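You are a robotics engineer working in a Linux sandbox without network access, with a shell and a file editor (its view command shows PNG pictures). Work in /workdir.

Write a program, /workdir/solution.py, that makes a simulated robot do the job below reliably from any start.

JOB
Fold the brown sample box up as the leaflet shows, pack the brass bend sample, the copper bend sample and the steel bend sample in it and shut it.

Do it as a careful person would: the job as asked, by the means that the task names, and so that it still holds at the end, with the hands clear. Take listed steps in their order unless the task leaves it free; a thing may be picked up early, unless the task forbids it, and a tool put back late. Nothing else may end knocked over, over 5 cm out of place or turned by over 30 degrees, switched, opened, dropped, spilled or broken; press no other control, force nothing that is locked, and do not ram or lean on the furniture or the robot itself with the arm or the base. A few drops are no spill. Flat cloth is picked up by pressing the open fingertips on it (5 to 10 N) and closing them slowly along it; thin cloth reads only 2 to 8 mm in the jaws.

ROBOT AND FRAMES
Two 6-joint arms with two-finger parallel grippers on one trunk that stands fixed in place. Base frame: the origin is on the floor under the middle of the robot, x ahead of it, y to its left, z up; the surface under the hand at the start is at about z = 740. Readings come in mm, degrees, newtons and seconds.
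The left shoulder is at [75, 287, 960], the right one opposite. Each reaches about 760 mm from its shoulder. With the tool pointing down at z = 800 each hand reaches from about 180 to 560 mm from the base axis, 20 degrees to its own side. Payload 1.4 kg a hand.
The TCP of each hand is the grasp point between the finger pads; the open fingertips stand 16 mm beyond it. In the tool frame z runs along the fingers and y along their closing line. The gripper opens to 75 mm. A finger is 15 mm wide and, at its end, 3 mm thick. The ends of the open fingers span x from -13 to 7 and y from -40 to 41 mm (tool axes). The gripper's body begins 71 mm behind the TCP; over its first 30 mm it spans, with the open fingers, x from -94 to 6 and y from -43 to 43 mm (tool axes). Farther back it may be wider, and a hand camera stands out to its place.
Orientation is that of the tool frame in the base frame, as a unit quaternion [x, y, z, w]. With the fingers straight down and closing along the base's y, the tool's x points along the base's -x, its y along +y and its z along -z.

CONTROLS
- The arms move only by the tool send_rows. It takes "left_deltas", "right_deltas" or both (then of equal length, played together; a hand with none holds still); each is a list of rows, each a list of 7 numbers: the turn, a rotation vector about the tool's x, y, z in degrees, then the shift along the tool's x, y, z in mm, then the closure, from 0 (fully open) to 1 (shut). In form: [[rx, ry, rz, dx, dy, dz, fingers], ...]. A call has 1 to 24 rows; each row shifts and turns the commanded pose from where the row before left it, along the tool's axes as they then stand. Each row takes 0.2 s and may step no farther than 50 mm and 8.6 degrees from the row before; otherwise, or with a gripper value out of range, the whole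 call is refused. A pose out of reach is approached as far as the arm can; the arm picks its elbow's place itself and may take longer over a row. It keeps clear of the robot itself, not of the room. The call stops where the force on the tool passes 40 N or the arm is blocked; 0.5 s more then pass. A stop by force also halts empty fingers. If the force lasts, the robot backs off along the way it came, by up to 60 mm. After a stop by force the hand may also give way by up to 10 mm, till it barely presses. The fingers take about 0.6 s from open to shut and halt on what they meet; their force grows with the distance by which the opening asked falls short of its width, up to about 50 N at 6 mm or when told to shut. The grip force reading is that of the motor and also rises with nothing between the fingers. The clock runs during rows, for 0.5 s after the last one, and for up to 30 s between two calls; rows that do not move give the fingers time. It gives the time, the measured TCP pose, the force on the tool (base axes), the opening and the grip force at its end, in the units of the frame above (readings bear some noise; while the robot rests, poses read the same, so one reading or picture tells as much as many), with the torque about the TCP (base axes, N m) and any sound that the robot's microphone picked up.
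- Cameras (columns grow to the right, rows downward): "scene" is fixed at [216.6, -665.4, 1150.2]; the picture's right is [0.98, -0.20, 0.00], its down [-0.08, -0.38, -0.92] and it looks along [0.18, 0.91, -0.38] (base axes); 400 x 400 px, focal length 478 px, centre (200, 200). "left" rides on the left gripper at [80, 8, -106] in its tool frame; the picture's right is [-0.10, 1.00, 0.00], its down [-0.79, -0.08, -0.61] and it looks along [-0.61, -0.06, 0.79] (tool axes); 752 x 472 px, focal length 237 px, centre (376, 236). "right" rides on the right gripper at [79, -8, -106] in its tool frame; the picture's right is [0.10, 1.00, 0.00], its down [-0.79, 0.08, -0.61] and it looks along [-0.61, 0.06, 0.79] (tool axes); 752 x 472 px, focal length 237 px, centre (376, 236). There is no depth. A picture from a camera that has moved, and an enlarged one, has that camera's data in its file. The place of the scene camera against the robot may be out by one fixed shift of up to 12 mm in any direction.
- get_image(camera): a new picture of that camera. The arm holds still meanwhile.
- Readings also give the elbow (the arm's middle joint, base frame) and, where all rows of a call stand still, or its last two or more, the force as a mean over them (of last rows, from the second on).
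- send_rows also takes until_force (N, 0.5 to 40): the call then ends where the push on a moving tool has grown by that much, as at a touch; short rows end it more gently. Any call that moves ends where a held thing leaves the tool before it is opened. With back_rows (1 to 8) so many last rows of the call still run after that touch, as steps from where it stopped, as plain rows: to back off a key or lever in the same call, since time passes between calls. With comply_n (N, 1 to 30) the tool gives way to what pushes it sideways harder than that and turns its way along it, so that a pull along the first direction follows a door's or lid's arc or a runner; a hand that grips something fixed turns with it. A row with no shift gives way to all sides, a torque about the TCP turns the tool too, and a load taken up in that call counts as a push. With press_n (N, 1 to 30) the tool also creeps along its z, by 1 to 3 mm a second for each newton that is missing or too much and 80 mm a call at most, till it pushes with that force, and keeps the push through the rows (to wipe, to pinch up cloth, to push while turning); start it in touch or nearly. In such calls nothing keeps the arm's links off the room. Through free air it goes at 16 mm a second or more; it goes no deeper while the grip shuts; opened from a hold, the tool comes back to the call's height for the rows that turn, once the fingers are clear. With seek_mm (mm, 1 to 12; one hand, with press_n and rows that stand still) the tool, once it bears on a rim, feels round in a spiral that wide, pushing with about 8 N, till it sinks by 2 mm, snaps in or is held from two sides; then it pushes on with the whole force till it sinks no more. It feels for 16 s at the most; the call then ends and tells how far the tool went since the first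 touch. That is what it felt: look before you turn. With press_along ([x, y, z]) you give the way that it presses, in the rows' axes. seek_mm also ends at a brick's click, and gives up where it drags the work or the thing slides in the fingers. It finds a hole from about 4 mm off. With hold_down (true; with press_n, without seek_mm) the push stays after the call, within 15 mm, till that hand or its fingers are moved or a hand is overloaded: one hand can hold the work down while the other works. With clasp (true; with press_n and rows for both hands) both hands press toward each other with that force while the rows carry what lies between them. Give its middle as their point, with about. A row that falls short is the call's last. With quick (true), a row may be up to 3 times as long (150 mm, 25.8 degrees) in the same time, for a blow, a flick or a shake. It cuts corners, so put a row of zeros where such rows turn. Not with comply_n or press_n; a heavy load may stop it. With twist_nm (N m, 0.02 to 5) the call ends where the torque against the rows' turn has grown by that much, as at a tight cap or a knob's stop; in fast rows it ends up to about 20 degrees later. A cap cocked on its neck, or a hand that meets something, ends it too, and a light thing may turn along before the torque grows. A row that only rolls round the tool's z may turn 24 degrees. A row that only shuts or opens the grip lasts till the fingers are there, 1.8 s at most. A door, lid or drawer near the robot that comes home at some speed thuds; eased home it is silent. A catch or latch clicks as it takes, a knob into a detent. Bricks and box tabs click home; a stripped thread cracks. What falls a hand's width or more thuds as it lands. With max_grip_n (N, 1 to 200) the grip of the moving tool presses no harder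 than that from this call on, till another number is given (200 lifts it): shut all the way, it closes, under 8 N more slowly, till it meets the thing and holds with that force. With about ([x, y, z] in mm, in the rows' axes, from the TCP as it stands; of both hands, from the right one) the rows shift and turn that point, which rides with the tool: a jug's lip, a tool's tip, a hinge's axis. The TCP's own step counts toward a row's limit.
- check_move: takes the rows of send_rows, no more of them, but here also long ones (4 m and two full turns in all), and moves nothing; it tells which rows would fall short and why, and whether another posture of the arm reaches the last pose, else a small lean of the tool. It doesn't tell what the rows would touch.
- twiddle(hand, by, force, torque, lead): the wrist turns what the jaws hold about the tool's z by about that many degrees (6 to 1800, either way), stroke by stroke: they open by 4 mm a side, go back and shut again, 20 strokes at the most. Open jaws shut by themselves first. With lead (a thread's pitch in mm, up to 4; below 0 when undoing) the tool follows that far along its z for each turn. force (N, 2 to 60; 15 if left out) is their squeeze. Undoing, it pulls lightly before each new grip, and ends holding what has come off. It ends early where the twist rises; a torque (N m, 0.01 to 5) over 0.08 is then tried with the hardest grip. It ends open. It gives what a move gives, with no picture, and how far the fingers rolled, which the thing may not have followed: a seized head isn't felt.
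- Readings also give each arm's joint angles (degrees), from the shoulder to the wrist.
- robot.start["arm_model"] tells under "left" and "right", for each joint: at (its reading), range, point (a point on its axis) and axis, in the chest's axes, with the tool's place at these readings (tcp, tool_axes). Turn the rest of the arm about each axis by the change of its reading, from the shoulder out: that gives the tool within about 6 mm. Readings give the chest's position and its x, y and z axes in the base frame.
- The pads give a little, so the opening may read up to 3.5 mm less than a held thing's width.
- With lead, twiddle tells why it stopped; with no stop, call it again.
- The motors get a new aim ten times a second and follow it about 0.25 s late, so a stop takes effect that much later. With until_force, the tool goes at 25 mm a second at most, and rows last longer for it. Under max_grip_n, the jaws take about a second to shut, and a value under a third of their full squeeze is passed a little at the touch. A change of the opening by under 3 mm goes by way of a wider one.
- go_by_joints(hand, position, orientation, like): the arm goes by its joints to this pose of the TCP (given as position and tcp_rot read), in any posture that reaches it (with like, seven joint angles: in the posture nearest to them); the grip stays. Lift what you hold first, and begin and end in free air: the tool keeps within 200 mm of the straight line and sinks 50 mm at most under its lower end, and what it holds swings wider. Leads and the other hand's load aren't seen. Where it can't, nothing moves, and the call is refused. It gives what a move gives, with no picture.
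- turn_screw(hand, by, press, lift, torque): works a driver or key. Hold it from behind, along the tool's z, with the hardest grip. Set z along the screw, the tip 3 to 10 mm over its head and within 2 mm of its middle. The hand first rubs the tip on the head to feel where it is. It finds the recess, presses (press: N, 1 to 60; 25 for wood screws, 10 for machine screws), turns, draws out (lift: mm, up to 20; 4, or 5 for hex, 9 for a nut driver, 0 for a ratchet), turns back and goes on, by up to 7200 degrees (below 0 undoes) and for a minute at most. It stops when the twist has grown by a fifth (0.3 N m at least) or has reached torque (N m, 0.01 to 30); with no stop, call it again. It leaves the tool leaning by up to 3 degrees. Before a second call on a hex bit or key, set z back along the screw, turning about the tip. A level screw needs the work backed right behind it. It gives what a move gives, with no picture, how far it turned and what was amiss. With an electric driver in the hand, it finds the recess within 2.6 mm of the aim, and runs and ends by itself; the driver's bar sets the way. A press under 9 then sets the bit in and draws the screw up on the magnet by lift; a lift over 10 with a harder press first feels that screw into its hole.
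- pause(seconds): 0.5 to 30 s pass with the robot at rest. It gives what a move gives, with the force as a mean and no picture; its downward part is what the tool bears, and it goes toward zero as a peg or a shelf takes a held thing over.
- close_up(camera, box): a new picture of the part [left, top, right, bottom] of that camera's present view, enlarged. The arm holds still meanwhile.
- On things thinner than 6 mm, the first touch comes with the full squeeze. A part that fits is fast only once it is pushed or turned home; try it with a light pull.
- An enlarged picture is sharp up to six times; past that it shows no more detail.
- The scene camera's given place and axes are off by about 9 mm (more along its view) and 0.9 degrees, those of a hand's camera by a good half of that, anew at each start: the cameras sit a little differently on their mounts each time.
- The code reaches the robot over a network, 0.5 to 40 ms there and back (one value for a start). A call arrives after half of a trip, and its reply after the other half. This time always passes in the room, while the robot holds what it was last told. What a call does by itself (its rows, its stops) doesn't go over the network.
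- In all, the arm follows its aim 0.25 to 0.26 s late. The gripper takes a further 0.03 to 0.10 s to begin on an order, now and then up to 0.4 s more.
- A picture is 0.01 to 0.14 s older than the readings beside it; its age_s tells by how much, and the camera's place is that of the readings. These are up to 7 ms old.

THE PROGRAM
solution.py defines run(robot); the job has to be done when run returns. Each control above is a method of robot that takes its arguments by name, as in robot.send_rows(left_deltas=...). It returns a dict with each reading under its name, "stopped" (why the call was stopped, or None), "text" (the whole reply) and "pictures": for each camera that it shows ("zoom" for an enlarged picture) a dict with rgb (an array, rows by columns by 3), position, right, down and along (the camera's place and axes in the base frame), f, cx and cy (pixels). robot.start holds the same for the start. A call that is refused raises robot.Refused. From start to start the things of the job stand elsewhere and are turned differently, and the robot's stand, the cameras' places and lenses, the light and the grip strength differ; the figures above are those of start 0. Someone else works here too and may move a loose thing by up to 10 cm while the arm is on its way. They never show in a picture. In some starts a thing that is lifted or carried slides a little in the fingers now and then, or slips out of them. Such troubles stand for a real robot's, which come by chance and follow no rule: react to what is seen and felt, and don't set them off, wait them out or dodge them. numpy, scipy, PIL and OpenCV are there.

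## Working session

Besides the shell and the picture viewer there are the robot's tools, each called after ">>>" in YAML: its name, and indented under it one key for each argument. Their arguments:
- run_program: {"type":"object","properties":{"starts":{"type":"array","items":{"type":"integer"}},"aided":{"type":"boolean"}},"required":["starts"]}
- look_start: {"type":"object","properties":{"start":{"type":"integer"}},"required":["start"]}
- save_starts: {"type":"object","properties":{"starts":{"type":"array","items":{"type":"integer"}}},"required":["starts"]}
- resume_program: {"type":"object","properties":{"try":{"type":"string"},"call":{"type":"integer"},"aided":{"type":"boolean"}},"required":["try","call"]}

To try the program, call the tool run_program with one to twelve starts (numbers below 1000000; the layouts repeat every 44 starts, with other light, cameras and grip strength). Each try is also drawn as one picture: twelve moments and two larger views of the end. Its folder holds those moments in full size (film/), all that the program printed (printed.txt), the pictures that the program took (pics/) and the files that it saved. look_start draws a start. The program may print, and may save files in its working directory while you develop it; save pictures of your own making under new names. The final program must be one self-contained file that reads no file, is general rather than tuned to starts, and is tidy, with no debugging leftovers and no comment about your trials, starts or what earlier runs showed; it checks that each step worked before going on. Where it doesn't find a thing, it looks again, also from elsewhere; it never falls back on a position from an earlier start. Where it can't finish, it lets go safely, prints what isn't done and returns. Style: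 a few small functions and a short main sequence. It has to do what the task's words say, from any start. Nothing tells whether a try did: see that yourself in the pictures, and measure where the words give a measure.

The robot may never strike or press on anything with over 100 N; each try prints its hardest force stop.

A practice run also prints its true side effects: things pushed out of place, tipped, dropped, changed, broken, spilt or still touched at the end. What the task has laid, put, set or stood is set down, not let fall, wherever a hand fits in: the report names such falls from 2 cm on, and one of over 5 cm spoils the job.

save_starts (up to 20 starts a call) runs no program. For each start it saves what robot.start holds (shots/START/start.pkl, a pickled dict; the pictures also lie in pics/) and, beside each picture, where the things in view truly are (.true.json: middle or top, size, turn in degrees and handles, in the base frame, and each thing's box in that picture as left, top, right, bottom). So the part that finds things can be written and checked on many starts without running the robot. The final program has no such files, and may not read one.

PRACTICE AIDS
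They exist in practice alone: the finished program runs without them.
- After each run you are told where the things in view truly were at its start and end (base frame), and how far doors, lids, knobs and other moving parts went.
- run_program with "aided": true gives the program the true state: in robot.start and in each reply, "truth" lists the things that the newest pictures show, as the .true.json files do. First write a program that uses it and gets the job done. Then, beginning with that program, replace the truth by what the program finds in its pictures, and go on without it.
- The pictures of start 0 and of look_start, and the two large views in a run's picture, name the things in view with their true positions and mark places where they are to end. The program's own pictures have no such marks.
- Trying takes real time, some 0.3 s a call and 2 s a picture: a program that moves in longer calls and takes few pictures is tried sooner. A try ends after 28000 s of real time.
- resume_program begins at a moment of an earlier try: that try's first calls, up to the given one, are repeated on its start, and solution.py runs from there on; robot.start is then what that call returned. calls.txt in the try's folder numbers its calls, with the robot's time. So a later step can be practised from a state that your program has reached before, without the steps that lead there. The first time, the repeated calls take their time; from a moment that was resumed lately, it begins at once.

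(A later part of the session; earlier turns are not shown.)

```bash
cd /workdir && ls runs/086_start54 runs/086_start54/pics | head -80; sed -n 960,1200p solution.py
```

```text
runs/086_start54:
calls.txt
film
film.png
pics
printed.txt
solution.py

runs/086_start54/pics:
000_left.json
000_left.png
000_right.json
000_right.png
000_scene.json
000_scene.png
005_left.json
005_left.png
009_left.json
009_left.png
013_left.json
013_left.png
016_left.json
016_left.png
019_left.json
019_left.png
023_left.json
023_left.png
027_left.json
027_left.png
030_left.json
030_left.png
033_left.json
033_left.png
039_right.json
039_right.png
043_right.json
043_right.png
046_right.json
046_right.png
050_right.json
050_right.png
053_right.json
053_right.png
057_right.json
057_right.png
060_right.json
060_right.png
064_right.json
064_right.png
067_right.json
067_right.png
070_right.json
070_right.png
074_right.json
074_right.png
080_right.json
080_right.png
125_right.json
125_right.png
148_left.json
148_left.png
185_left.json
185_left.png
188_left.json
188_left.png
217_left.json
217_left.png
246_left.json
246_left.png
249_left.json
249_left.png
274_left.json
274_left.png
303_left.json
303_left.png
312_left.json
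312_left.png
316_left.json
316_left.png
340_left.json
    raise Trouble(f'the {name} sample is not to be seen')


# ---------------------------------------------------------------- moving things about

def set_opening(rig, arm, opening, **options):
    arm.opening = opening
    rig.play({arm: [arm.goal] * 4}, **options)


def slide(rig, ways, force):
    """Presses shut fingertips on something and draws it over the table; ways gives each hand's poses."""
    for arm, way in ways.items():
        arm.opening, arm.point = 0, TIP
        rig.fly(arm, raised(way[0], 60), max_grip_n=20)
        rig.land(arm, way[0], (0, 0, -force))
    paths = {}
    for arm, way in ways.items():
        steps = np.diff([at(T, TIP) for T in way], axis=0)
        pushes = 0.5 * force * steps / np.maximum(np.linalg.norm(steps, axis=1, keepdims=True), 0.5) - (0, 0, force)
        paths[arm] = [(way[0], dict(push=arm.push + t * (pushes[0] - arm.push))) for t in (0.3, 0.6, 0.8)]
        paths[arm] += [(T, dict(push=push)) for T, push in zip(way[1:], pushes)]
    rig.play(paths, 2)
    rig.play({arm: rig.ramp(arm, [arm.goal] * 4, np.zeros(3)) + between(arm.goal, raised(arm.goal, 60), 15) for arm in ways})


def passage(rig, target):
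    """Places of the box on its way to a target."""
    change = target - rig.state[PLACE]
    return np.linspace(rig.state[PLACE], target, 3 + int((np.linalg.norm(change[:2]) + 3 * abs(change[2])) / 7))


def riding(rig, arm, places, point, yaw):
    """The poses of a hand that stays on a point of the box while that goes through these places."""
    spots = np.array([at(box_frame(place), (*point, CARD)) for place in places])
    if Table.read(rig.table.top, spots).min() < 10 or (arm is rig.right and arm.distance(spots).max() > 590):
        raise Trouble('there is no hold on the blank')
    ends = [arm.leaned(tool_pose(spot + (0, 0, 35), max(yaw, arm.bearing(spot) - 100), 0, -15), 0) for spot in spots[[0, -1]]]
    turns = [ends[0]] + between(*ends, math.inf, math.inf, least=len(spots) - 1)
    return [pose(T[:3, :3], spot - T[:3, :3] @ TIP) for T, spot in zip(turns, spots)]


SOLID = np.argwhere(cv2.erode(cv2.dilate(LABELS[::20, ::20], disc(1)), disc(4)))[:, ::-1] * 5 - (140, 200)


def holds(first, last):
    """Where the left and the right hand press on the blank to turn it from one direction to another, and where one alone does."""
    if abs(first + last) < 70:
        return vec((np.clip(first - last, -45, 45), 190), (0, -40), (0, 0))
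    wanted = MIDDLE[:2] + vec((55, 115), (45, -115), (40, 0)) @ rot(z=(first + last) / 2)[:2, :2]
    return SOLID[np.linalg.norm(SOLID - wanted[:, None], axis=2).argmin(1)]


def drag(rig, target):
    """Slides the blank; it takes both hands to turn it, so one alone first brings it within their reach."""
    change = target - rig.state[PLACE]
    turn = change[2]
    places = passage(rig, target + change * (0.1, 0.1, 0) + (0, 0, 4 * np.sign(turn)))
    ways, (left, right, alone) = None, holds(places[0, 2], target[2])
    if rig.angle('front wall') > 17:
        right = alone = vec(0, 50)
    if abs(turn) > 3:
        with contextlib.suppress(Trouble):
            ways = {rig.left: riding(rig, rig.left, places, left, -70), rig.right: riding(rig, rig.right, places, right, 90)}
    park(rig, rig.right)
    if ways is None:
        places[:, 2] = places[0, 2]
        ways = {rig.left: riding(rig, rig.left, places, alone, -70)}
    slide(rig, ways, 12)
    rig.state[PLACE] = places[-2]
    park(rig, rig.right)
    rig.loosen(15, 6)
    overlook(rig)


def overlook(rig):
    """Finds the box again from high above."""
    arm = rig.left
    arm.opening, arm.point = 75, TIP
    x, y, _ = at(rig.box, (0, 20, 0))
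    top = rim_in(folded(rig.state[ANGLES]), slice(None))[:, 2].max()
    look(rig, arm, arm.leaned(tool_pose((max(x, 290), y, TABLE + max(130, top + 50)), -70)))


def look_at_front(rig, ranges=None):
    rig.right.opening, rig.right.point = 75, TIP
    rig.loosen(3, 2)
    look(rig, rig.right, rig.tool((-30, -140, 100), 0, -10, -10), ranges)


def grip_front(rig):
    """Holds the tray by its front wall."""
    arm = rig.right
    arm.opening, arm.point = 35, TIP
    goal = rig.tool((-15, -80.7, 27), 0, 0, -20)
    rig.fly(arm, raised(goal, 50))
    rig.go(arm, goal, mm=12, hold=1)
    rig.settle(arm)
    set_opening(rig, arm, 0, max_grip_n=30)
    if not 6 < arm.gap < 16:
        raise Trouble('the front wall is not in the hand')


def let_go(rig, arm):
    rig.press(arm, np.zeros(3), hold=0)
    set_opening(rig, arm, 30)
    rig.lift(arm, 55)


def tow(rig, target):
    """Slides the tray by its front wall."""
    arm = rig.right
    park(rig, rig.left)
    look_at_front(rig)
    grip_front(rig)
    rig.go(arm, box_frame(target) @ inv(rig.box) @ arm.goal, mm=10, degrees=2, hold=1)
    rig.settle(arm, 2)
    rig.state[PLACE] = target
    rig.loosen(6, 4)
    let_go(rig, arm)
    look_at_front(rig)


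# the least and the most x, y and turn of the box at which the hands can do a part of the job, and the best
FOR_SIDES = vec(350, 125, -8), vec(412, 200, 12), vec(400, 150, 0)
FOR_FRONT = vec(385, 120, -5), vec(413, 162, 10), vec(400, 150, 0)
FOR_PACKING = vec(365, 0, -8), vec(420, 85, 8), vec(395, 40, 0)
FOR_FLAPS = vec(345, 5, -6), vec(425, 90, 14), vec(395, 40, 0)
FOR_LID = vec(375, 10, -4), vec(412, 65, 4), vec(395, 40, 0)


def spread(places, points):
    """Where points of the box lie on the table at each of its places."""
    spots = places[..., :1] + 1j * places[..., 1:2] + np.exp(1j * np.radians(places[..., 2:])) * (points[:, 0] + 1j * points[:, 1])
    return np.stack([spots.real, spots.imag], -1)


def room(rig, places, bounds, finger):
    """By how many mm the box at each place, and a finger beside it, keep within what is allowed."""
    rim = rim_in(folded(rig.state[ANGLES]), np.arange(0, len(RIM), 10))
    points = np.array([[-70, -70, 0], [-70, np.clip(finger[1], 70, 240), 0], [0, -70 if rig.locked else -205, 0], finger, *rim])
    spots = spread(places, points)
    margins = [Table.read(rig.table.top, spots[:, :3]), Table.read(rig.table.free, spots[:, 3:]) - 4, spots[:, 3:4, 0] - 247,
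               (places - bounds[0]) * (1, 1, 2.5), (bounds[1] - places) * (1, 1, 2.5)]
    return np.hstack(margins).min(1)


def best_place(rig, bounds, finger=(0, 0, 0)):
    places = np.stack(np.meshgrid(*map(np.arange, bounds[0], bounds[1] + 1, (4, 10, 2))), -1).reshape(-1, 3)
    margins = room(rig, places, bounds, finger)
    best = (np.minimum(margins, 14) - 0.05 * np.linalg.norm((places - bounds[2]) * (1, 0.5, 3), axis=1)).argmax()
    return places[best], margins[best]


def arrange(rig, bounds, finger=(0, 0, 0)):
    """Moves the box, if need be, to where there is room to work on it; tells whether it did."""
    for moves in range(6):
        target, margin = best_place(rig, bounds, finger)
        if room(rig, rig.state[None, PLACE], bounds, finger)[0] >= min(4 * rig.mishaps, margin - 6 - moves):
            return moves > 0
        clear_way(rig, passage(rig, target))
        (tow if rig.locked else drag)(rig, target)
    raise Trouble('the box does not go where there is room for it')


def swings(rig, yaws):
    """Ways to turn the blank about its middle, the first one where it lies, and by how many mm each keeps within what is allowed."""
    middles = np.vstack([at(rig.box, MIDDLE)[:2], GRID[20:100:2, 150:235:3].reshape(-1, 2)])
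    ways = np.c_[middles, 0 * middles[:, 0]][:, None] + [(0, 0, yaw) - rot(z=yaw) @ MIDDLE for yaw in yaws]
    rim, hands = spread(ways, RIM[::14]), spread(ways, holds(yaws[0], yaws[-1])[:2])
    margins = [Table.read(rig.table.free, rim) - 10, np.linalg.norm(rim, axis=-1) - 120, Table.read(rig.table.top, middles) - 50,
               Table.read(rig.table.top, hands) - 25, hands[..., 0] - 255, 575 - rig.right.distance(hands[..., 1, :])]
    return ways, np.hstack([margin.reshape(len(ways), -1) for margin in margins]).min(1)


def turn_round(rig):
    """Turns the blank, stroke by stroke, until its lid points roughly to the left; first shifts it to where there is room for that."""
    for moves in range(14):
        yaw = rig.state[PLACE[2]] = (rig.state[PLACE[2]] + 180) % 360 - 180
        if abs(yaw) < 45:
            return
        ways, margins = swings(rig, yaw - np.sign(yaw) * np.linspace(0, 45, 6))
        shifts = np.linalg.norm(ways[:, 0] - ways[0, 0], axis=1)
        best = (np.minimum(margins, 18) - 0.06 * shifts).argmax()
        clear_way(rig, np.vstack([passage(rig, ways[best, 0]), ways[best]]))
        drag(rig, ways[best, -1 if shifts[best] < 20 + moves else 0])
    raise Trouble('the blank does not turn')


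def gap_to_box(rig, spots, places):
    """How far spots lie from the box, and from the room a hand needs before it, wherever it is among these places."""
    if rig.locked:
        low, high = vec((-88, -105)), vec((88, 335))
    else:
        low, high = vec((-131, -140), (-77, -195), (-5, -280)), vec((131, 335), (77, 0), (50, 0))
    gaps = []
    for place in places:
        inside = at(inv(box_frame(place)), np.insert(spots[..., :2], 2, TABLE, -1))[..., None, :2]
        parts = np.linalg.norm(np.maximum(np.maximum(low - inside, inside - high), 0), axis=-1)
        worked_on = abs(place[2]) < 20 and place[1] > 100
        gaps.append(parts[..., :3 if worked_on else 2].min(-1))
    return np.min(gaps, 0)


def free_spots(rig, name, places):
    """Spots on the table to set a sample aside, the best first."""
    spots = GRID[::2, ::2].reshape(-1, 2)
    far = rig.right.distance(spots)
    places = [*places[::4], places[-1], places[-1] if rig.locked else best_place(rig, FOR_FRONT)[0]]
    margins = [gap_to_box(rig, spots, places) - 62, 2 * Table.read(rig.table.top, spots) - 90,
               Table.read(rig.table.free, spots) - 55, (520 - far) / 3, (far - 300) / 2, spots[:, 0] - 280]
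    margins += [np.linalg.norm(spots - other[:2], axis=1) - 80 for key, other in rig.samples.items() if key != name]
    cost = (np.minimum(margins, 0) ** 2).sum(0) + 0.3 * np.linalg.norm(spots - rig.samples[name][:2], axis=1)
    return spots[np.argsort(cost)[:240:2]]


def grasp_for(arm, sample, pitches):
    """A pose that takes a sample by its two long walls, and its pitch; None where there is none."""
    for pitch in pitches:
        for roll in (0, -10, 10):
            for yaw in sorted(sample[2] + 180 * np.arange(-2, 3), key=lambda yaw: abs(yaw - arm.bearing(sample)))[:2]:
                goal = tool_pose((*sample[:2], TABLE + 3), yaw, roll, pitch)
                if arm.easy(goal) and arm.easy(raised(goal, 45)):
                    return goal, pitch
    return None


def take(rig, name, goal):
    arm = rig.right
    arm.opening, arm.point = min(SAMPLES[name][0] + 24, 72), TIP
    rig.fly(arm, raised(goal, 62))
    rig.go(arm, raised(goal, 25), hold=2)
    rig.settle(arm, 2)
    height = rig.feel(arm, goal)
    if height < 8:
        rig.go(arm, raised(goal, height + 5), hold=1)
        rig.settle(arm, 1.5)
        set_opening(rig, arm, 0, max_grip_n=30)
    rig.carried = goal
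    rig.go(arm, raised(goal, 45), mm=10, hold=1)
    if height >= 8 or arm.gap <= 12:
```

View /workdir/runs/086_start54/film.png

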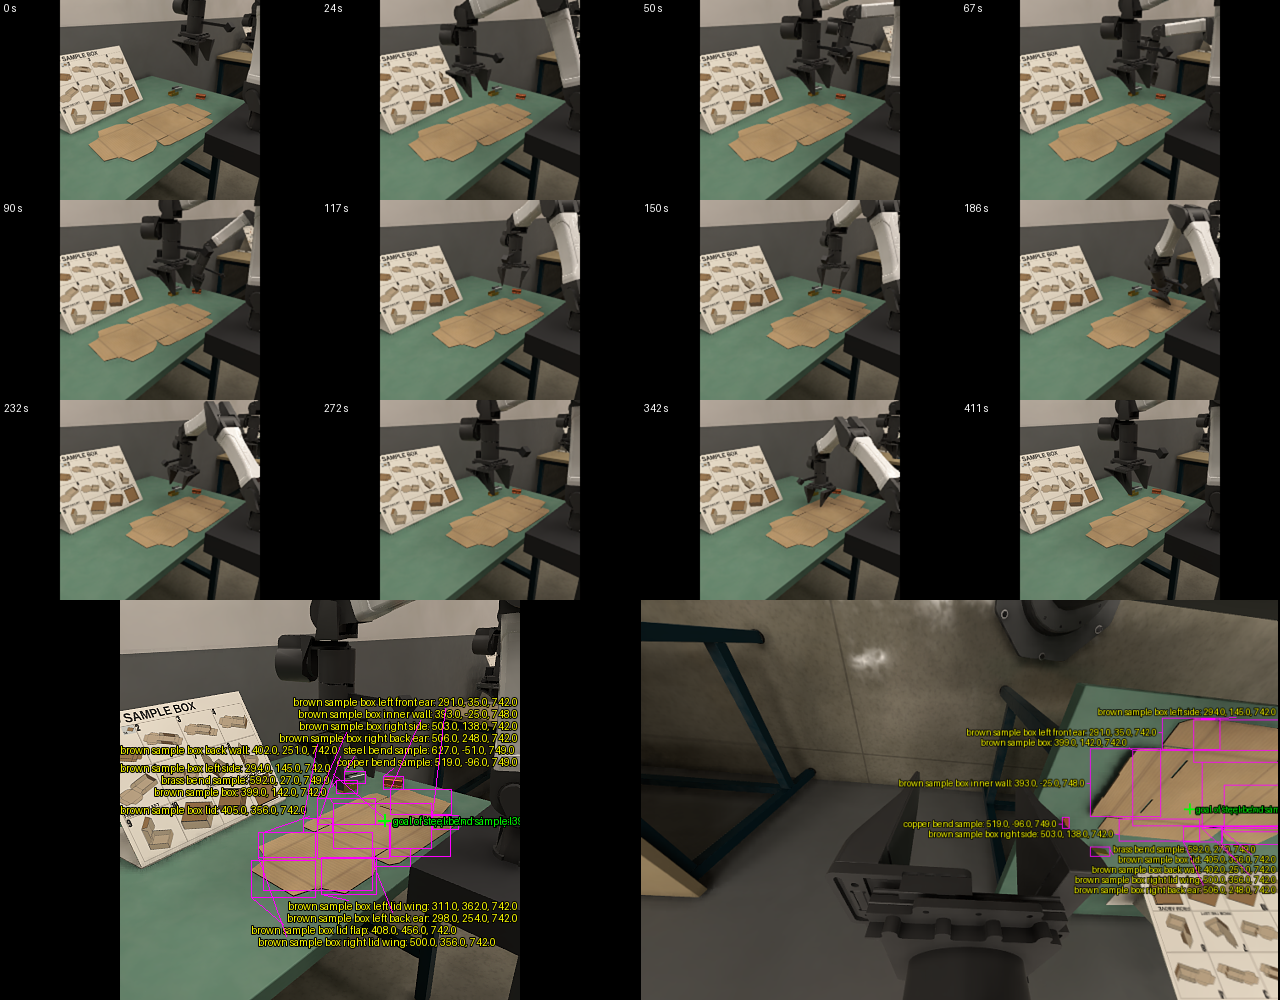

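```bash
cd /workdir && grep -n "cannot reach" solution.py; sed -n 1235,1420p solution.py; sed -n 186,256p runs/086_start54/calls.txt | cut -c1-220
```

```text
410:            raise OutOfReach(f'the {self.name} hand cannot reach')
443:        raise OutOfReach(f'the {self.name} hand cannot reach')


def ways_to_set(arm, spots, pitch):
    """Poses that set a sample down on one of these spots so that it can be taken again for packing."""
    for spot in spots:
        for yaw in (arm.bearing(spot), 80):
            goal, again = (tool_pose((*spot, TABLE + 3), yaw, 0, lean) for lean in (pitch, -26))
            if all(arm.easy(T) for T in (goal, raised(goal, 45), again)):
                yield goal


def set_aside(rig, name, places):
    """Takes a sample to a free spot, or draws it toward one if it can't be taken."""
    arm, spots = rig.right, free_spots(rig, name, places)
    grasp = grasp_for(arm, rig.samples[name], (-20, -30, 0, 20))
    if grasp is None:
        rake(rig, name, spots[0])
    elif take(rig, name, grasp[0]):
        goal = next(ways_to_set(arm, spots, grasp[1]), grasp[0])
        if put(rig, goal, 45):
            rig.samples[name][:2] = at(goal, TIP)[:2]
    elif np.linalg.norm(rig.samples[name] - find_sample(rig, name)) < 15:
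        rake(rig, name, spots[0])


def clear_way(rig, places):
    """Sets aside the samples that lie in the way of the box at these places, the nearest first."""
    for name in sorted(rig.samples, key=lambda name: rig.right.distance(rig.samples[name])):
        if name not in rig.packed and gap_to_box(rig, rig.samples[name], places) < 42:
            for enough in (38, 38, 38, 34, 30, 26, 22):
                if gap_to_box(rig, find_sample(rig, name), places) > enough:
                    break
                set_aside(rig, name, places)
            else:
                raise Trouble(f'the {name} sample stays in the way')


def in_tray(rig, sample):
    return at(inv(rig.box), (*sample[:2], TABLE))[:2]


def pack(rig, name):
    """Lays a sample in its place in the tray."""
    arm, slot = rig.right, vec(*SAMPLES[name][1], CARD + 3)
    for _ in range(8):
        sample = find_sample(rig, name)
        place = in_tray(rig, sample)
        if (abs(place) < (43, 42)).all():
            rig.packed.add(name)
            return
        grasp = grasp_for(arm, sample, (-20, -28))
        if (abs(place) < 80).all():
            rake(rig, name, at(rig.box, slot * 0.7)[:2])
        elif grasp is None:
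            set_aside(rig, name, rig.state[None, PLACE])
        elif take(rig, name, grasp[0]):
            if arm.distance(sample) > 430 and place[0] > -80:
                brink = place * min(1, 140 / abs(place).max())
                rig.go(arm, arm.leaned(rig.tool((*brink, 48), 0, 0, grasp[1])), mm=22)
            rig.lift(arm, 30)
            if put(rig, rig.tool(slot, 0, 0, grasp[1]), 72):
                sample[:2] = at(rig.box, slot)[:2]
        elif np.linalg.norm(sample - find_sample(rig, name)) < 15:
            rake(rig, name, free_spots(rig, name, rig.state[None, PLACE])[0])
    raise Trouble(f'the {name} sample is not packed')


# ---------------------------------------------------------------- folding

# flap: its width, and the tool's yaw for bending it
FLAPS = {'near side': (51.4, -90), 'far side': (51.4, -90), 'near wing': (43.4, -90), 'far wing': (43.4, -90),
         'tuck': (41.6, 0), 'inner wall': (48.5, 0)}


def flap(name):
    """A flap's width, the tool's yaw, a point of the crease, the way out, and which finger is the inner one."""
    width, yaw = FLAPS[name]
    _, hinge, outward, _ = PANELS[name]
    return width, yaw, vec(*hinge, 0), vec(*outward, 0), -np.sign(np.dot(outward, (-sin(yaw), cos(yaw))))


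def look_at_flap(rig, arm, name, limits):
    """Measures a flap's fold from where its edge shows against the ground: from outside, and from inside once it is steep."""
    _, yaw, hinge, outward, _ = flap(name)
    arm.point, arm.opening = TIP, 75
    rig.loosen(8, 3)
    for away in (48 - 20 * outward[0], -45):
        view = rig.tool(hinge + away * outward + 20 * vec(cos(yaw), sin(yaw), 0) + (0, 0, 85), yaw)
        view[0, 3] = max(view[0, 3], 240)
        look(rig, arm, arm.leaned(view), {name: limits})
        if rig.angle(name) < 62:
            return
        limits = 50, rig.angle(name), 100


def curl(rig, arm, name, most, misses):
    """Bends a flap further with one hand.

    The inner fingertip stands on the card inside the crease, the outer finger closes on the flap's edge,
    and the hand rolls about the inner tip. The crease keeps about half of the bend.
    Each time the outer finger has missed a flat flap's edge, it sets out lower.
    """
    width, yaw, hinge, outward, inner = flap(name)
    start = max(rig.angle(name), 0)
    edge = width * cos(start) + 1.5 * sin(start)
    inset = min((71.5 if start < 10 else 68) - edge, 54)

    def step(roll, gap, squeeze=0):
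        point = vec(0, inner * (gap / 2 + 2.5), 16)
        return rig.tool(hinge - outward * inset + (0, 0, CARD), yaw, inner * roll, 0, point), dict(point=point, opening=min(gap - squeeze, 75))

    level = (-2.3 if start < 6 else -1.0) - 0.9 * (misses % 4) * (start < 15)
    steepest = 32 if name in ('inner wall', 'far wing') else 26
    goal, changes = step(level, 75)
    vars(arm).update(changes)
    rig.fly(arm, raised(goal, 75))
    rig.land(arm, goal, (0, 0, -22))
    rig.press(arm, outward * (2.5 * outward[0] - 1.5) + (0, 0, -22), rows=2, hold=0)
    touch = inset + edge - 2.5
    rig.play({arm: [step(level, gap, 6) for gap in np.linspace(75, touch, 4)[1:]]}, max_grip_n=13)
    way = []
    for roll in np.linspace(level, steepest, 7)[1:]:
        rise = min(width * sin(start) + inset * sin(roll), width)
        way.append((roll, math.sqrt(width ** 2 - rise ** 2) + inset * cos(roll) - 1))
    rig.play({arm: [step(*place, 7) for place in way]}, max_grip_n=12)
    if most > 90 and steepest + math.degrees(math.asin(rise / width)) > 68:
        rig.play({arm: [step(steepest, gap, 4) for gap in np.linspace(arm.gap, inset * cos(steepest), 9)[1:]]}, 1, max_grip_n=13)
    way = [(steepest, arm.gap)]
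    if start > 42 and most > 120:
        radius = inset * sin(steepest) + 1.5
        for angle in np.linspace(90 + steepest, most, 9)[1:]:
            across, up = inset + radius * cos(angle) + 1.5 * sin(angle), radius * sin(angle) - 1.5 * cos(angle) - 1.5
            way.append((math.degrees(math.atan2(up, across)), math.hypot(across, up) - 2.5))
        for part in (way[1:5], way[5:]):
            rig.play({arm: [step(*place, 2) for place in part]}, 1, max_grip_n=17)
    back = way[::-2] + [(steepest, gap) for gap in np.linspace(way[0][1], 75, 4)[1:]]
    rig.play({arm: [step(*place, -6) for place in back]})
    rig.lift(arm, 65)
    look_at_flap(rig, arm, name, (0, start + 10, 100 if most > 90 else 40))


def bend(rig, name, enough, most, bounds):
    """Curls a flap with the left hand until it stays bent far enough."""
    width, _, hinge, outward, _ = flap(name)
    misses = rig.mishaps
    for passes in range(10):
        if arrange(rig, bounds, hinge + (width + 9) * outward) or passes == 0:
            park(rig, rig.right)
            look_at_flap(rig, rig.left, name, (0, rig.angle(name), 100))
        before = rig.angle(name)
        if before >= enough:
            return
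        curl(rig, rig.left, name, most, misses)
        misses += rig.angle(name) < before + 3
    raise Trouble(f'the {name} does not stay bent')


def sweep(rig, name):
    """Folds a side that has its first bend far over with the flat of one finger, while the other hand holds the base down."""
    arm, holder = rig.left, rig.right
    width, yaw, hinge, outward, inner = flap(name)

    def step(angle, share=1.0, away=0.0):
        if angle < 90:
            out = width * cos(angle) + 1.5 * sin(angle)
            up = max(1, 1.5 + width * sin(angle) - np.interp(angle, [12, 40, 90], [11, 16, 11]))
            force = -outward * np.interp(angle, [40, 70, 90], [8.5, 6, 5.6]) + (0, 0, np.interp(angle, [12, 25, 35], [0, 1.2, 0]))
        else:
            out, up = (width - 10.4) * cos(angle) + 1.5 * sin(angle), 1.5 + (width - 10.4) * sin(angle) - 1.5 * cos(angle)
            force = 5.6 * (-outward * sin(angle) + (0, 0, cos(angle)))
        goal = rig.tool(hinge + outward * (out + away) + (0, 27, up), yaw, -3 * inner, -15, (0, -inner * 37.5, 16))
        return goal, dict(push=rig.box[:3, :3] @ force * share)

    def brace(rows, force):
        return rig.ramp(holder, [holder.goal] * rows, force * outward + (0, 0, -16))

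    park(rig, arm)
    holder.opening, holder.point = 0, TIP
    goal = rig.tool((-5, -51, CARD), 0, -30, -5)
    rig.fly(holder, raised(goal, 85), max_grip_n=20)
    rig.land(holder, goal, (0, 0, -16))
    arm.opening, arm.point = 75, vec(0, -inner * 37.5, 16)
    rig.loosen(3, 2)
    look(rig, arm, raised(step(rig.angle(name), away=12)[0], 70))
    start = rig.angle(name)
    rig.go(arm, raised(step(start, away=10)[0], 12), mm=15, hold=1)
186 167.7 s check_move
187 169.0 s send_rows
188 169.1 s check_move
189 170.6 s send_rows
190 170.7 s check_move
191 172.8 s send_rows
192 172.8 s get_image
193 173.1 s check_move
194 174.1 s send_rows
195 174.1 s check_move
196 175.8 s send_rows
197 175.9 s check_move
198 176.8 s send_rows
199 176.8 s check_move
200 177.8 s send_rows
201 177.8 s check_move
202 179.3 s send_rows
203 179.3 s check_move
204 181.1 s send_rows
205 181.1 s check_move
206 182.1 s send_rows
207 182.1 s check_move
208 183.2 s send_rows
209 183.2 s check_move
210 185.0 s send_rows
211 185.0 s check_move
212 186.3 s send_rows
213 186.4 s check_move
214 187.7 s send_rows
215 187.7 s check_move
216 189.3 s send_rows
217 189.3 s check_move
218 191.3 s send_rows
219 191.3 s get_image
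220 191.7 s check_move
221 195.4 s send_rows
222 195.4 s get_image
223 196.0 s check_move
224 196.9 s send_rows
225 196.9 s check_move
226 198.7 s send_rows
227 198.7 s check_move
228 200.2 s send_rows
229 200.3 s check_move
230 202.0 s send_rows
231 202.1 s check_move
232 203.0 s send_rows
233 203.0 s check_move
234 204.2 s send_rows
235 204.3 s check_move
236 206.7 s send_rows
237 206.8 s check_move
238 208.1 s send_rows
239 208.1 s check_move
240 209.5 s send_rows
241 209.5 s check_move
242 211.0 s send_rows
243 211.1 s check_move
244 212.8 s send_rows
245 212.8 s get_image
246 213.2 s check_move
247 214.1 s send_rows
248 214.2 s check_move
249 215.9 s send_rows
250 215.9 s check_move
251 216.9 s send_rows
252 216.9 s check_move
253 217.8 s send_rows
254 217.8 s check_move
255 219.4 s send_rows
256 219.4 s check_move
```

```bash
cd /workdir && sed -n 300,745p solution.py
```

```text
JOINTS = [0, 1, 3, 4, 5, 6]
EASY = np.radians([0, 40, 90, 40, 90, 0])
STIFFNESS = vec(80, 80, 80, 10, 10, 10) * 1000
# An arm's errors: joint offsets, sag, shift and tilt of its base, shift and turn of its camera, play.
ARM_ERROR = np.r_[np.zeros(6), -0.4, -0.1, -2, -2.5, np.zeros(17)]
ARM_DOUBT = np.r_[1, 1.5, 1.5, 2.5, 2, 3, 0.5, 0.5, 0.7, 1, 10, 5, 6, 0.5, 1, 5, 5, 5, 0.6, 0.6, 0.6, [0.12] * 6]
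FINGERTIPS = np.array([[6, -39.4, 16], [6, 39.4, 16]])


class Chain:
    """The kinematics of an arm as its motors read it."""

    def __init__(self, model, chest):
        self.zero, self.limits = (np.radians(np.array(model[key])[JOINTS]) for key in ('at', 'range'))
        self.points = np.array(model['point'])[JOINTS] + chest
        self.axes = np.array(model['axis'])[JOINTS]
        self.axes /= np.linalg.norm(self.axes, axis=1)[:, None]
        self.tool = axes_pose(model['tool_axes'], np.array(model['tcp']) + chest)

    def links(self, q):
        """The tool's pose, and a point and the axis of each joint."""
        R, shift, points, axes = np.eye(3), np.zeros(3), [], []
        for point, axis, angle in zip(self.points, self.axes, q - self.zero):
            points.append(R @ point + shift)
            axes.append(R @ axis)
            R = R @ rotv(axis * angle)
            shift = points[-1] - R @ point
        return pose(R, shift) @ self.tool, np.array(points), np.array(axes)

    def forward(self, q):
        return self.links(q)[0]

    def levers(self, q, point):
        """How a point of the tool moves with each joint."""
        T, points, axes = self.links(q)
        return np.cross(axes, at(T, point) - points)

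    def inverse(self, goal, q):
        """Joint angles for a pose, and by how much they miss it."""
        for _ in range(40):
            T, points, axes = self.links(q)
            miss = np.r_[goal[:3, 3] - T[:3, 3], 200 * logr(goal[:3, :3] @ T[:3, :3].T)]
            if miss @ miss < 0.01:
                break
            J = np.vstack([np.cross(axes, T[:3, 3] - points).T, 200 * axes.T])
            step = np.linalg.solve(J.T @ J + 25 * np.eye(6), J.T @ miss)
            q = np.clip(q + step * min(1, 0.4 / abs(step).max()), *self.limits.T)
        return q, np.linalg.norm(miss)


class Arm:
    """An arm with soft joints: where it really is, and what to order so that it goes and pushes as wanted."""

    def __init__(self, start, name, slots, state):
        self.name, self.slots, self.state = name, slots, state
        self.chain = Chain(start['arm_model'][name], vec(0, 0, 960))
        self.take(start)
        self.mount = inv(self.reading) @ Picture(start['pictures'][name]).given
        self.ordered, self.opening, self.point, self.brightest = self.reading, 75.0, TIP, 0
        self.calibrated = False
        self.relax()

    def relax(self):
        """Drops all aims and pushes."""
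        self.aim, self.goal = self.q, self.pose
        self.lead, self.bias, self.push, self.twist = np.zeros(6), np.zeros(6), np.zeros(3), np.zeros(3)

    def take(self, reply):
        name = self.name
        self.reading = pose(Rotation.from_quat(reply[name + '_tcp_rot']).as_matrix(), reply[name + '_position'])
        self.q = self.chain.inverse(self.reading, np.radians(np.array(reply[name + '_joint angles'])[JOINTS]))[0]
        self.gap, self.grip = reply[name + '_finger_gap'], reply[name + '_gripper_force']

    def load(self, q):
        return self.chain.levers(q, (-44, 0, -100))[:, 2] / 300

    def real(self, q, error=None):
        error = self.state[self.slots] if error is None else error
        T = self.chain.forward(q + np.radians(error[:6] + error[21:] + np.r_[0, error[6:10], 0] * self.load(q)))
        base, R = self.chain.points[0], rot(*error[13:15])
        return pose(R, base + error[10:13] - R @ base) @ T

    @property
    def pose(self):
        return self.real(self.q)

    def lens(self, error):
        return self.mount @ pose(rot(*error[18:21]), error[15:18])

    def view(self, error, q=None):
        return self.real(self.q if q is None else q, error) @ self.lens(error)

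    def solve(self, goal, q):
        for _ in range(2):
            bent = np.r_[q[:2], max(q[2], 0.5), q[3:]]
            q, miss = self.chain.inverse(goal @ inv(self.real(q)) @ self.chain.forward(q), bent)
        return q, miss

    def order(self):
        """The pose to order: ahead of the aim by the joints' friction and by what the push and the twist need."""
        load = abs(self.load(self.aim))
        friction = np.radians([0.22, 0.35 + 0.6 * load[1], 0.45 + 0.25 * load[2], 0.65, 0.6, 0.6])
        levers = self.chain.levers(self.aim, self.point)
        strain = (levers @ self.push + self.chain.links(self.aim)[2] @ self.twist) / STIFFNESS
        q = self.aim + self.lead * friction + self.bias + strain / max(1, np.linalg.norm(strain @ levers) / 104)
        return self.chain.forward(np.clip(q, self.chain.limits[:, 0] + 0.02, self.chain.limits[:, 1] - 0.02))

    def head_for(self, goal):
        q, miss = self.solve(goal, self.aim)
        if miss > 8:
            raise OutOfReach(f'the {self.name} hand cannot reach')
        self.lead = np.clip(self.lead + (q - self.aim) / math.radians(0.25), -1, 1)
        self.aim, self.goal = q, goal

    def easy(self, goal, gap=75):
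        """Whether a pose lies well within the joints' ranges and clear of the robot's stand."""
        camera, *parts = at(goal, [self.mount[:3, 3], (0, gap / 2, 16), (0, -gap / 2, 16), (-94, 43, -71), (-94, -43, -71),
                                   (0, 43, -71), (0, -43, -71), (-44, 0, -220)])
        if (camera[0] < 218 and camera[2] < 893) or min(part[0] for part in parts) < 192:
            return False
        q, miss = self.solve(goal, EASY)
        q = np.degrees(q)
        return miss < 1 and q[2] > 35 and abs(q[3]) < 80 and abs(q[5]) < 110

    def bearing(self, place):
        x, y = place[:2] - self.chain.points[0, :2]
        return math.degrees(math.atan2(y, x))

    def distance(self, places):
        return np.linalg.norm(places[..., :2] - self.chain.points[0, :2], axis=-1)

    def toward(self, place, distance):
        """The spot at a distance from the arm's base in the direction of a place."""
        return self.chain.points[0, :2] + distance * vec(cos(self.bearing(place)), sin(self.bearing(place)))

    def leaned(self, goal, gap=75):
        """The pose, leaned about the fingertips as far as is needed to reach it."""
        tip = at(goal, TIP)
        axis = np.cross(tip - self.chain.points[0], [0, 0, 1])
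        for angle in np.radians([*range(0, 76, 5), -5, -10, -15, -20]):
            R = rotv(axis / np.linalg.norm(axis) * angle) @ goal[:3, :3]
            if self.easy(pose(R, tip - R @ TIP), gap):
                return pose(R, tip - R @ TIP)
        raise OutOfReach(f'the {self.name} hand cannot reach')


# ---------------------------------------------------------------- the robot and what it knows

PLACE, ANGLES = np.arange(54, 57), np.arange(57, 57 + len(NAMES))
PLAY = np.r_[21:27, 48:54]
FIRST_GUESS = np.r_[ARM_ERROR, ARM_ERROR, 400, 120, 15, np.zeros(len(NAMES))]
FIRST_DOUBT = np.r_[ARM_DOUBT, ARM_DOUBT, 15, 15, 4, [0.1] * len(NAMES)]


class Rig:
    """The robot, with one joint estimate of its own errors and of the box's place and folds."""

    def __init__(self, robot):
        self.robot = robot
        self.state, self.cov = FIRST_GUESS.copy(), np.diag(FIRST_DOUBT ** 2)
        self.left = Arm(robot.start, 'left', np.arange(27), self.state)
        self.right = Arm(robot.start, 'right', np.arange(27, 54), self.state)
        self.table, self.samples, self.packed, self.carried = None, {}, set(), None
        self.clicks, self.mishaps, self.rolled, self.locked = 0, 0, False, False

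    @property
    def box(self):
        return box_frame(self.state[PLACE])

    def angle(self, name):
        return self.state[ANGLES[NAMES.index(name)]]

    def forget(self, slots, value, doubt):
        self.state[slots] = value
        self.cov[slots, :] = self.cov[:, slots] = 0
        self.cov[slots, slots] = np.square(doubt)

    def expect(self, name, angle, doubt):
        self.forget(ANGLES[NAMES.index(name)], angle, doubt)

    def loosen(self, mm, degrees):
        self.cov[PLACE, PLACE] += np.square([mm, mm, degrees])

    def tool(self, *arguments):
        """A tool pose given in the box frame."""
        return self.box @ tool_pose(*arguments)

    def where(self, arm):
        return at(inv(self.box) @ arm.pose, arm.point)

    def picture(self, arm):
        return Picture(self.robot.get_image(camera=arm.name)['pictures'][arm.name])

    def send(self, orders, **options):
        """Sends lists of (pose, opening) to the arms, after asking whether they can follow."""
        first, count = 0, max(len(rows) for rows in orders.values())
        while first < count:
            call, ends, last = {}, {}, min(count, first + 24)
            for arm, rows in orders.items():
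                T, deltas = arm.ordered, []
                for k in range(first, last):
                    target, opening = rows[min(k, len(rows) - 1)]
                    step = inv(T) @ target
                    turn, shift = logr(step[:3, :3]), step[:3, 3]
                    part = 1 / max(1, np.linalg.norm(turn) / math.radians(8.5), np.linalg.norm(shift) / 49)
                    deltas.append(np.r_[np.degrees(turn * part), shift * part, np.clip(1 - opening / 75, 0, 1)].tolist())
                    T = T @ pose(rotv(turn * part), shift * part)
                call[arm.name + '_deltas'], ends[arm] = deltas, T
            verdict = self.robot.check_move(**call)['text']
            if 'short' in verdict:
                raise Trouble(verdict[:200])
            reply = self.robot.send_rows(**call, **options)
            stop = reply['stopped'] or ('a pose is out of reach' if 'out of reach' in reply['text'] else None)
            self.clicks += str(reply.get('heard')).count('click')
            for arm in (self.left, self.right):
                arm.take(reply)
                arm.ordered = arm.reading if stop else ends.get(arm, arm.ordered)
            if not stop:
                first = last
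            elif 'left the tool' in stop:
                first, count = first + int(re.search(r'row (\d+)', stop).group(1)) - 1, count + 2
                for arm in {self.left, self.right} - set(orders):
                    self.send({arm: [(arm.order(), arm.opening)] * 3})
            else:
                for arm in orders if 'out of reach' in reply['text'] else ():
                    self.stay(arm.name, reply)
                raise Trouble(stop)

    def stay(self, hand, reply):
        """Orders the pose that a hand is in; after a call that fell short, its last order is unknown."""
        with contextlib.suppress(self.robot.Refused):
            self.robot.go_by_joints(hand=hand, position=reply[hand + '_position'], orientation=reply[hand + '_tcp_rot'],
                                    like=reply[hand + '_joint angles'])

    def play(self, paths, hold=0, **options):
        """Moves arms along paths. A step is a pose, or a pose with new push, point or opening."""
        orders = {arm: [] for arm in paths}
        try:
            for arm, rows in orders.items():
                for step in paths[arm]:
                    goal, changes = step if isinstance(step, tuple) else (step, {})
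                    vars(arm).update(changes)
                    arm.head_for(goal)
                    rows.append((arm.order(), arm.opening))
                rows += rows[-1:] * hold
            self.send(orders, **options)
        except Trouble:
            for arm in paths:
                arm.relax()
            raise

    def go(self, arm, goal, mm=30, degrees=7, hold=0, **options):
        self.play({arm: between(arm.goal, goal, mm, degrees)}, hold, **options)

    def fly(self, arm, goal, hold=0, **options):
        """Goes to a pose through free air, by the joints, and no lower than on the straight line."""
        line = between(arm.goal, goal, 32, 6.5)
        joints = np.linspace(arm.aim, arm.solve(goal, EASY)[0], len(line) + 1)[1:-1]
        path = [raised(T, max(0, (at(straight, TIP) - at(T, TIP))[2])) for T, straight in zip(map(arm.real, joints), line)]
        self.play({arm: path + [goal]}, hold, **options)

    def ramp(self, arm, goals, force):
        """A path on which the push changes evenly to a force given in the box frame."""
        change = self.box[:3, :3] @ force - arm.push
        return [(goal, dict(push=arm.push + change * (k + 1) / len(goals))) for k, goal in enumerate(goals)]

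    def press(self, arm, force, goal=None, mm=3, rows=4, hold=1):
        goals = between(arm.goal, arm.goal if goal is None else goal, mm, 3, arm.point, rows)
        self.play({arm: self.ramp(arm, goals, force)}, hold)

    def settle(self, arm, tolerance=1.0, tries=2):
        """Takes up what friction has left between the tool and its goal."""
        for _ in range(tries):
            if np.linalg.norm(at(arm.pose, arm.point) - at(arm.goal, arm.point)) < tolerance:
                return
            miss = arm.aim - arm.q
            off = abs(miss) > math.radians(0.08)
            short = off & (miss * arm.lead > 0)
            arm.bias = np.clip(arm.bias + 0.8 * miss * short, -0.02, 0.02)
            arm.lead = np.where(off & ~short, np.sign(miss), arm.lead)
            self.send({arm: [(arm.order(), arm.opening)] * 2})

    def land(self, arm, goal, force):
        """Sets the tool down by position and only then builds up a push, which would drive it aside in the air."""
        self.go(arm, raised(goal, 9), mm=20, hold=2)
        self.settle(arm, 1.5)
        self.go(arm, raised(goal, -5), mm=3.5, hold=1)
        self.press(arm, force, goal, rows=5)

    def feel(self, arm, goal):
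        """How much higher than a pose the tool really meets what lies under it."""
        self.go(arm, raised(goal, 10), mm=15, hold=2)
        self.settle(arm, 1.5)
        self.go(arm, raised(goal, -9), mm=3, hold=2)
        return (at(arm.pose, arm.point) - at(goal, arm.point))[2]

    def lift(self, arm, height):
        if arm.push.any():
            self.press(arm, np.zeros(3), hold=0)
        self.go(arm, raised(arm.goal, height), mm=15)

    def back_out(self, arm, length):
        """Draws the fingers back along their length."""
        if arm.push.any():
            self.press(arm, np.zeros(3), hold=0)
        self.go(arm, arm.goal @ pose(np.eye(3), (0, 0, -length)), mm=15)


# ---------------------------------------------------------------- seeing the box

def seen_from(eye, state):
    return inv(eye.view(state[eye.slots])) @ box_frame(state[PLACE])


def edge_slopes(rig, eye, picture, which, normals):
    """How far each rim point moves along its normal with each number of the state."""
    view = seen_from(eye, rig.state)
    poses = view @ folded(rig.state[ANGLES])
    points = rim_in(poses, which)
    pull = np.c_[normals, -(normals * points[:, :2]).sum(1) / points[:, 2]] * picture.f / points[:, 2:]
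    slopes = np.zeros((len(which), len(rig.state)))
    for slot in np.r_[eye.slots, PLACE]:
        nudged = rig.state.copy()
        nudged[slot] += 0.01
        slopes[:, slot] = ((at(seen_from(eye, nudged) @ inv(view), points) - points) * pull).sum(1) / 0.01
    for k, name in enumerate(NAMES[1:], 1):
        point, axis = crease(name)
        swing = np.cross(poses[k, :3, :3] @ axis, points - at(poses[k], point))
        slopes[:, ANGLES[k]] = np.radians((swing * pull).sum(1)) * CARRIES[k, RIM_PANEL[which]]
    return slopes


def best_angle(rig, eye, picture, panels, low, likely, high):
    """The fold of some panels at which most of the box's outline lies on edges in the picture."""
    view, angles = seen_from(eye, rig.state), rig.state[ANGLES]
    tried, scores = np.arange(low, high + 1, 1.5), []
    for angle in tried:
        angles[panels] = angle
        _, pixels, normals = silhouette(picture, view @ folded(angles), CARRIES[panels].any(0))
        offsets = np.maximum(abs(find_edges(picture, pixels, normals, 3)) - 0.8, 0)
        on_table = picture.read(picture.table.view(np.uint8), pixels - 3 * normals)
        scores.append(np.nansum(1 / (1 + offsets ** 2)) - 0.5 * on_table.sum() - 0.04 * abs(angle - likely))
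    return tried[np.argmax(scores)]


def fit_box(rig, eye, picture, ranges=None, place=None):
    """Fits the whole estimate to a picture, setting out from a place of the box if one is given.

    ranges gives the least, likely and most of uncertain folds, by a name or by the names of folds that go alike.
    Returns the number of outline points that then lie on an edge, and of those that miss.
    """
    ranges = [([NAMES.index(name) for name in np.atleast_1d(names)], limits) for names, limits in (ranges or {}).items()]
    rig.forget(PLAY, 0, ARM_DOUBT[-1])
    for unsure, (_, likely, _) in ranges:
        rig.forget(ANGLES[unsure], likely, 8)
    prior, firmness = rig.state.copy(), np.linalg.inv(rig.cov)
    panels = ~CARRIES[[k for unsure, _ in ranges for k in unsure]].any(0)
    if place is not None:
        rig.state[PLACE] = place
    for reach in (12, 8, 5, 3, 2) if place is None else (20, 12, 8, 5, 3, 2):
        if reach == 3:
            for unsure, limits in ranges:
                prior[ANGLES[unsure]] = rig.state[ANGLES[unsure]] = best_angle(rig, eye, picture, unsure, *limits)
            panels[:] = True
        which, pixels, normals = silhouette(picture, seen_from(eye, rig.state) @ folded(rig.state[ANGLES]), panels)
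        offsets = find_edges(picture, pixels, normals, reach)
        found = np.isfinite(offsets)
        slopes, change = edge_slopes(rig, eye, picture, which[found], normals[found]), np.zeros(len(prior))
        for _ in range(4):
            misses = offsets[found] - slopes @ change
            weighed = slopes.T / (1 + (misses / (0.3 + reach / 6)) ** 2) / 1.2 ** 2
            total = firmness + weighed @ slopes
            change += np.linalg.solve(total, weighed @ misses - firmness @ (rig.state + change - prior))
        rig.state += change
    rig.cov = np.linalg.inv(total)
    rig.forget(PLAY, 0, ARM_DOUBT[-1])
    astray = picture.read(picture.table.view(np.uint8), pixels - 3 * normals) | picture.read(picture.card.view(np.uint8), pixels + 3 * normals)
    return int((abs(misses) < 1.2).sum()), int((astray[~found] > 0).sum())


def search_box(rig, eye, picture, shifts, turns):
    """The place, among shifts and turns of the present one, at which the outline fits the picture best."""
    view, place = inv(eye.view(rig.state[eye.slots])), rig.state[PLACE]
    poses = folded(rig.state[ANGLES])
    grid = np.mgrid[-150:151:14, -210:351:14, 3:4].reshape(3, -1).T.astype(float)
    cells = np.clip((grid[:, :2] + (140, 200)) * 4, 0, (1119, 2199)).astype(int)
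    labels = LABELS[cells[:, 1], cells[:, 0]].astype(int)
    T = poses[labels[labels > 0] - 1]
    points = np.einsum('nij,nj->ni', T[:, :3, :3], grid[labels > 0]) + T[:, :3, 3]
    worth = cv2.GaussianBlur(picture.card - picture.table.astype(np.float32), (0, 0), 2)
    offsets = np.array([(x, y, 0) for x in shifts[0] for y in shifts[1]], float)
    scores = [picture.read(worth, picture.pixels(at(view, at(box_frame(place + (0, 0, turn)), points) + offsets[:, None]))).sum(1)
              for turn in turns]
    turn, offset = np.unravel_index(np.argmax(scores), np.shape(scores))
    return place + offsets[offset] + (0, 0, turns[turn])


def dark_fold(rig, eye, picture, name):
    """The fold at which an ear shows as a dark patch on the lighter card behind it; 0 if it doesn't."""
    k, angles, shade = NAMES.index(name), rig.state[ANGLES], np.log(picture.rgb.sum(2))
    which = np.nonzero((RIM_PANEL == k) & (abs(RIM[:, 1]) > 97))[0]
    found = [(0.65, 0)]
    for angles[k] in range(46, 112, 2):
        poses = seen_from(eye, rig.state) @ folded(angles)
        points = rim_in(poses, which)
        pixels = picture.pixels(points)
        way = picture.pixels(points + RIM_WAY[which] @ poses[k, :3, :3].T) - pixels
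        normals = way[:, ::-1] * (1, -1) / np.linalg.norm(way, axis=1)[:, None]
        normals *= np.sign(((pixels - pixels.mean(0)) * normals).sum(1))[:, None]
        for shift in itertools.product((-3, 0, 3), repeat=2):
            inner, outer = pixels + shift - 3 * normals, pixels + shift + 3 * normals
            step = np.clip((picture.read(shade, outer, 1) - picture.read(shade, inner, 1)) / 0.2, -1, 1)
            found.append((abs(np.mean(step * picture.read(picture.card.view(np.uint8), inner))), angles[k]))
    return max(found)[1]


def find_fingertips(brightest, guesses):
    """The pixels of both open fingertips in the brightest of several pictures, where only the fingers are dark."""
    tips = []
    for corner in guesses.astype(int) - (30, 25):
        patch = cv2.resize(brightest[corner[1]:corner[1] + 60, corner[0]:corner[0] + 60], None, fx=5, fy=5, interpolation=cv2.INTER_CUBIC)
        level = (np.percentile(patch[-40:], 15) + np.percentile(patch[:100], 30)) / 2
        for _ in range(2):
            labels = cv2.connectedComponents((patch < level).astype(np.uint8))[1]
            rows, columns = np.nonzero(labels == np.bincount(labels[-1], minlength=2)[1:].argmax() + 1)
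            top = rows.min()
            column = int(round(columns[rows < top + 8].mean()))
            level = (np.median(patch[top + 25:top + 35, column - 3:column + 4])
                     + np.median(patch[max(0, top - 25):max(1, top - 12), column - 10:column + 11])) / 2
        tips.append(corner + vec(column + 0.5, top) / 5 - 0.5)
    return np.array(tips)


def fit_fingertips(rig, arm, picture):
    """Finds how the hand's camera sits, from where it shows the fingertips."""
    def expected(state):
        return picture.pixels(at(inv(arm.lens(state[arm.slots])), FINGERTIPS)).ravel()

    misses = find_fingertips(arm.brightest, expected(rig.state).reshape(2, 2)).ravel() - expected(rig.state)
    slopes = np.array([expected(rig.state + nudge) - expected(rig.state) for nudge in np.eye(len(rig.state)) * 0.01]).T / 0.01
    gain = rig.cov @ slopes.T @ np.linalg.inv(slopes @ rig.cov @ slopes.T + np.eye(4) * 0.4 ** 2)
    rig.state += gain @ misses
    rig.cov -= gain @ slopes @ rig.cov


# ---------------------------------------------------------------- looking round
```

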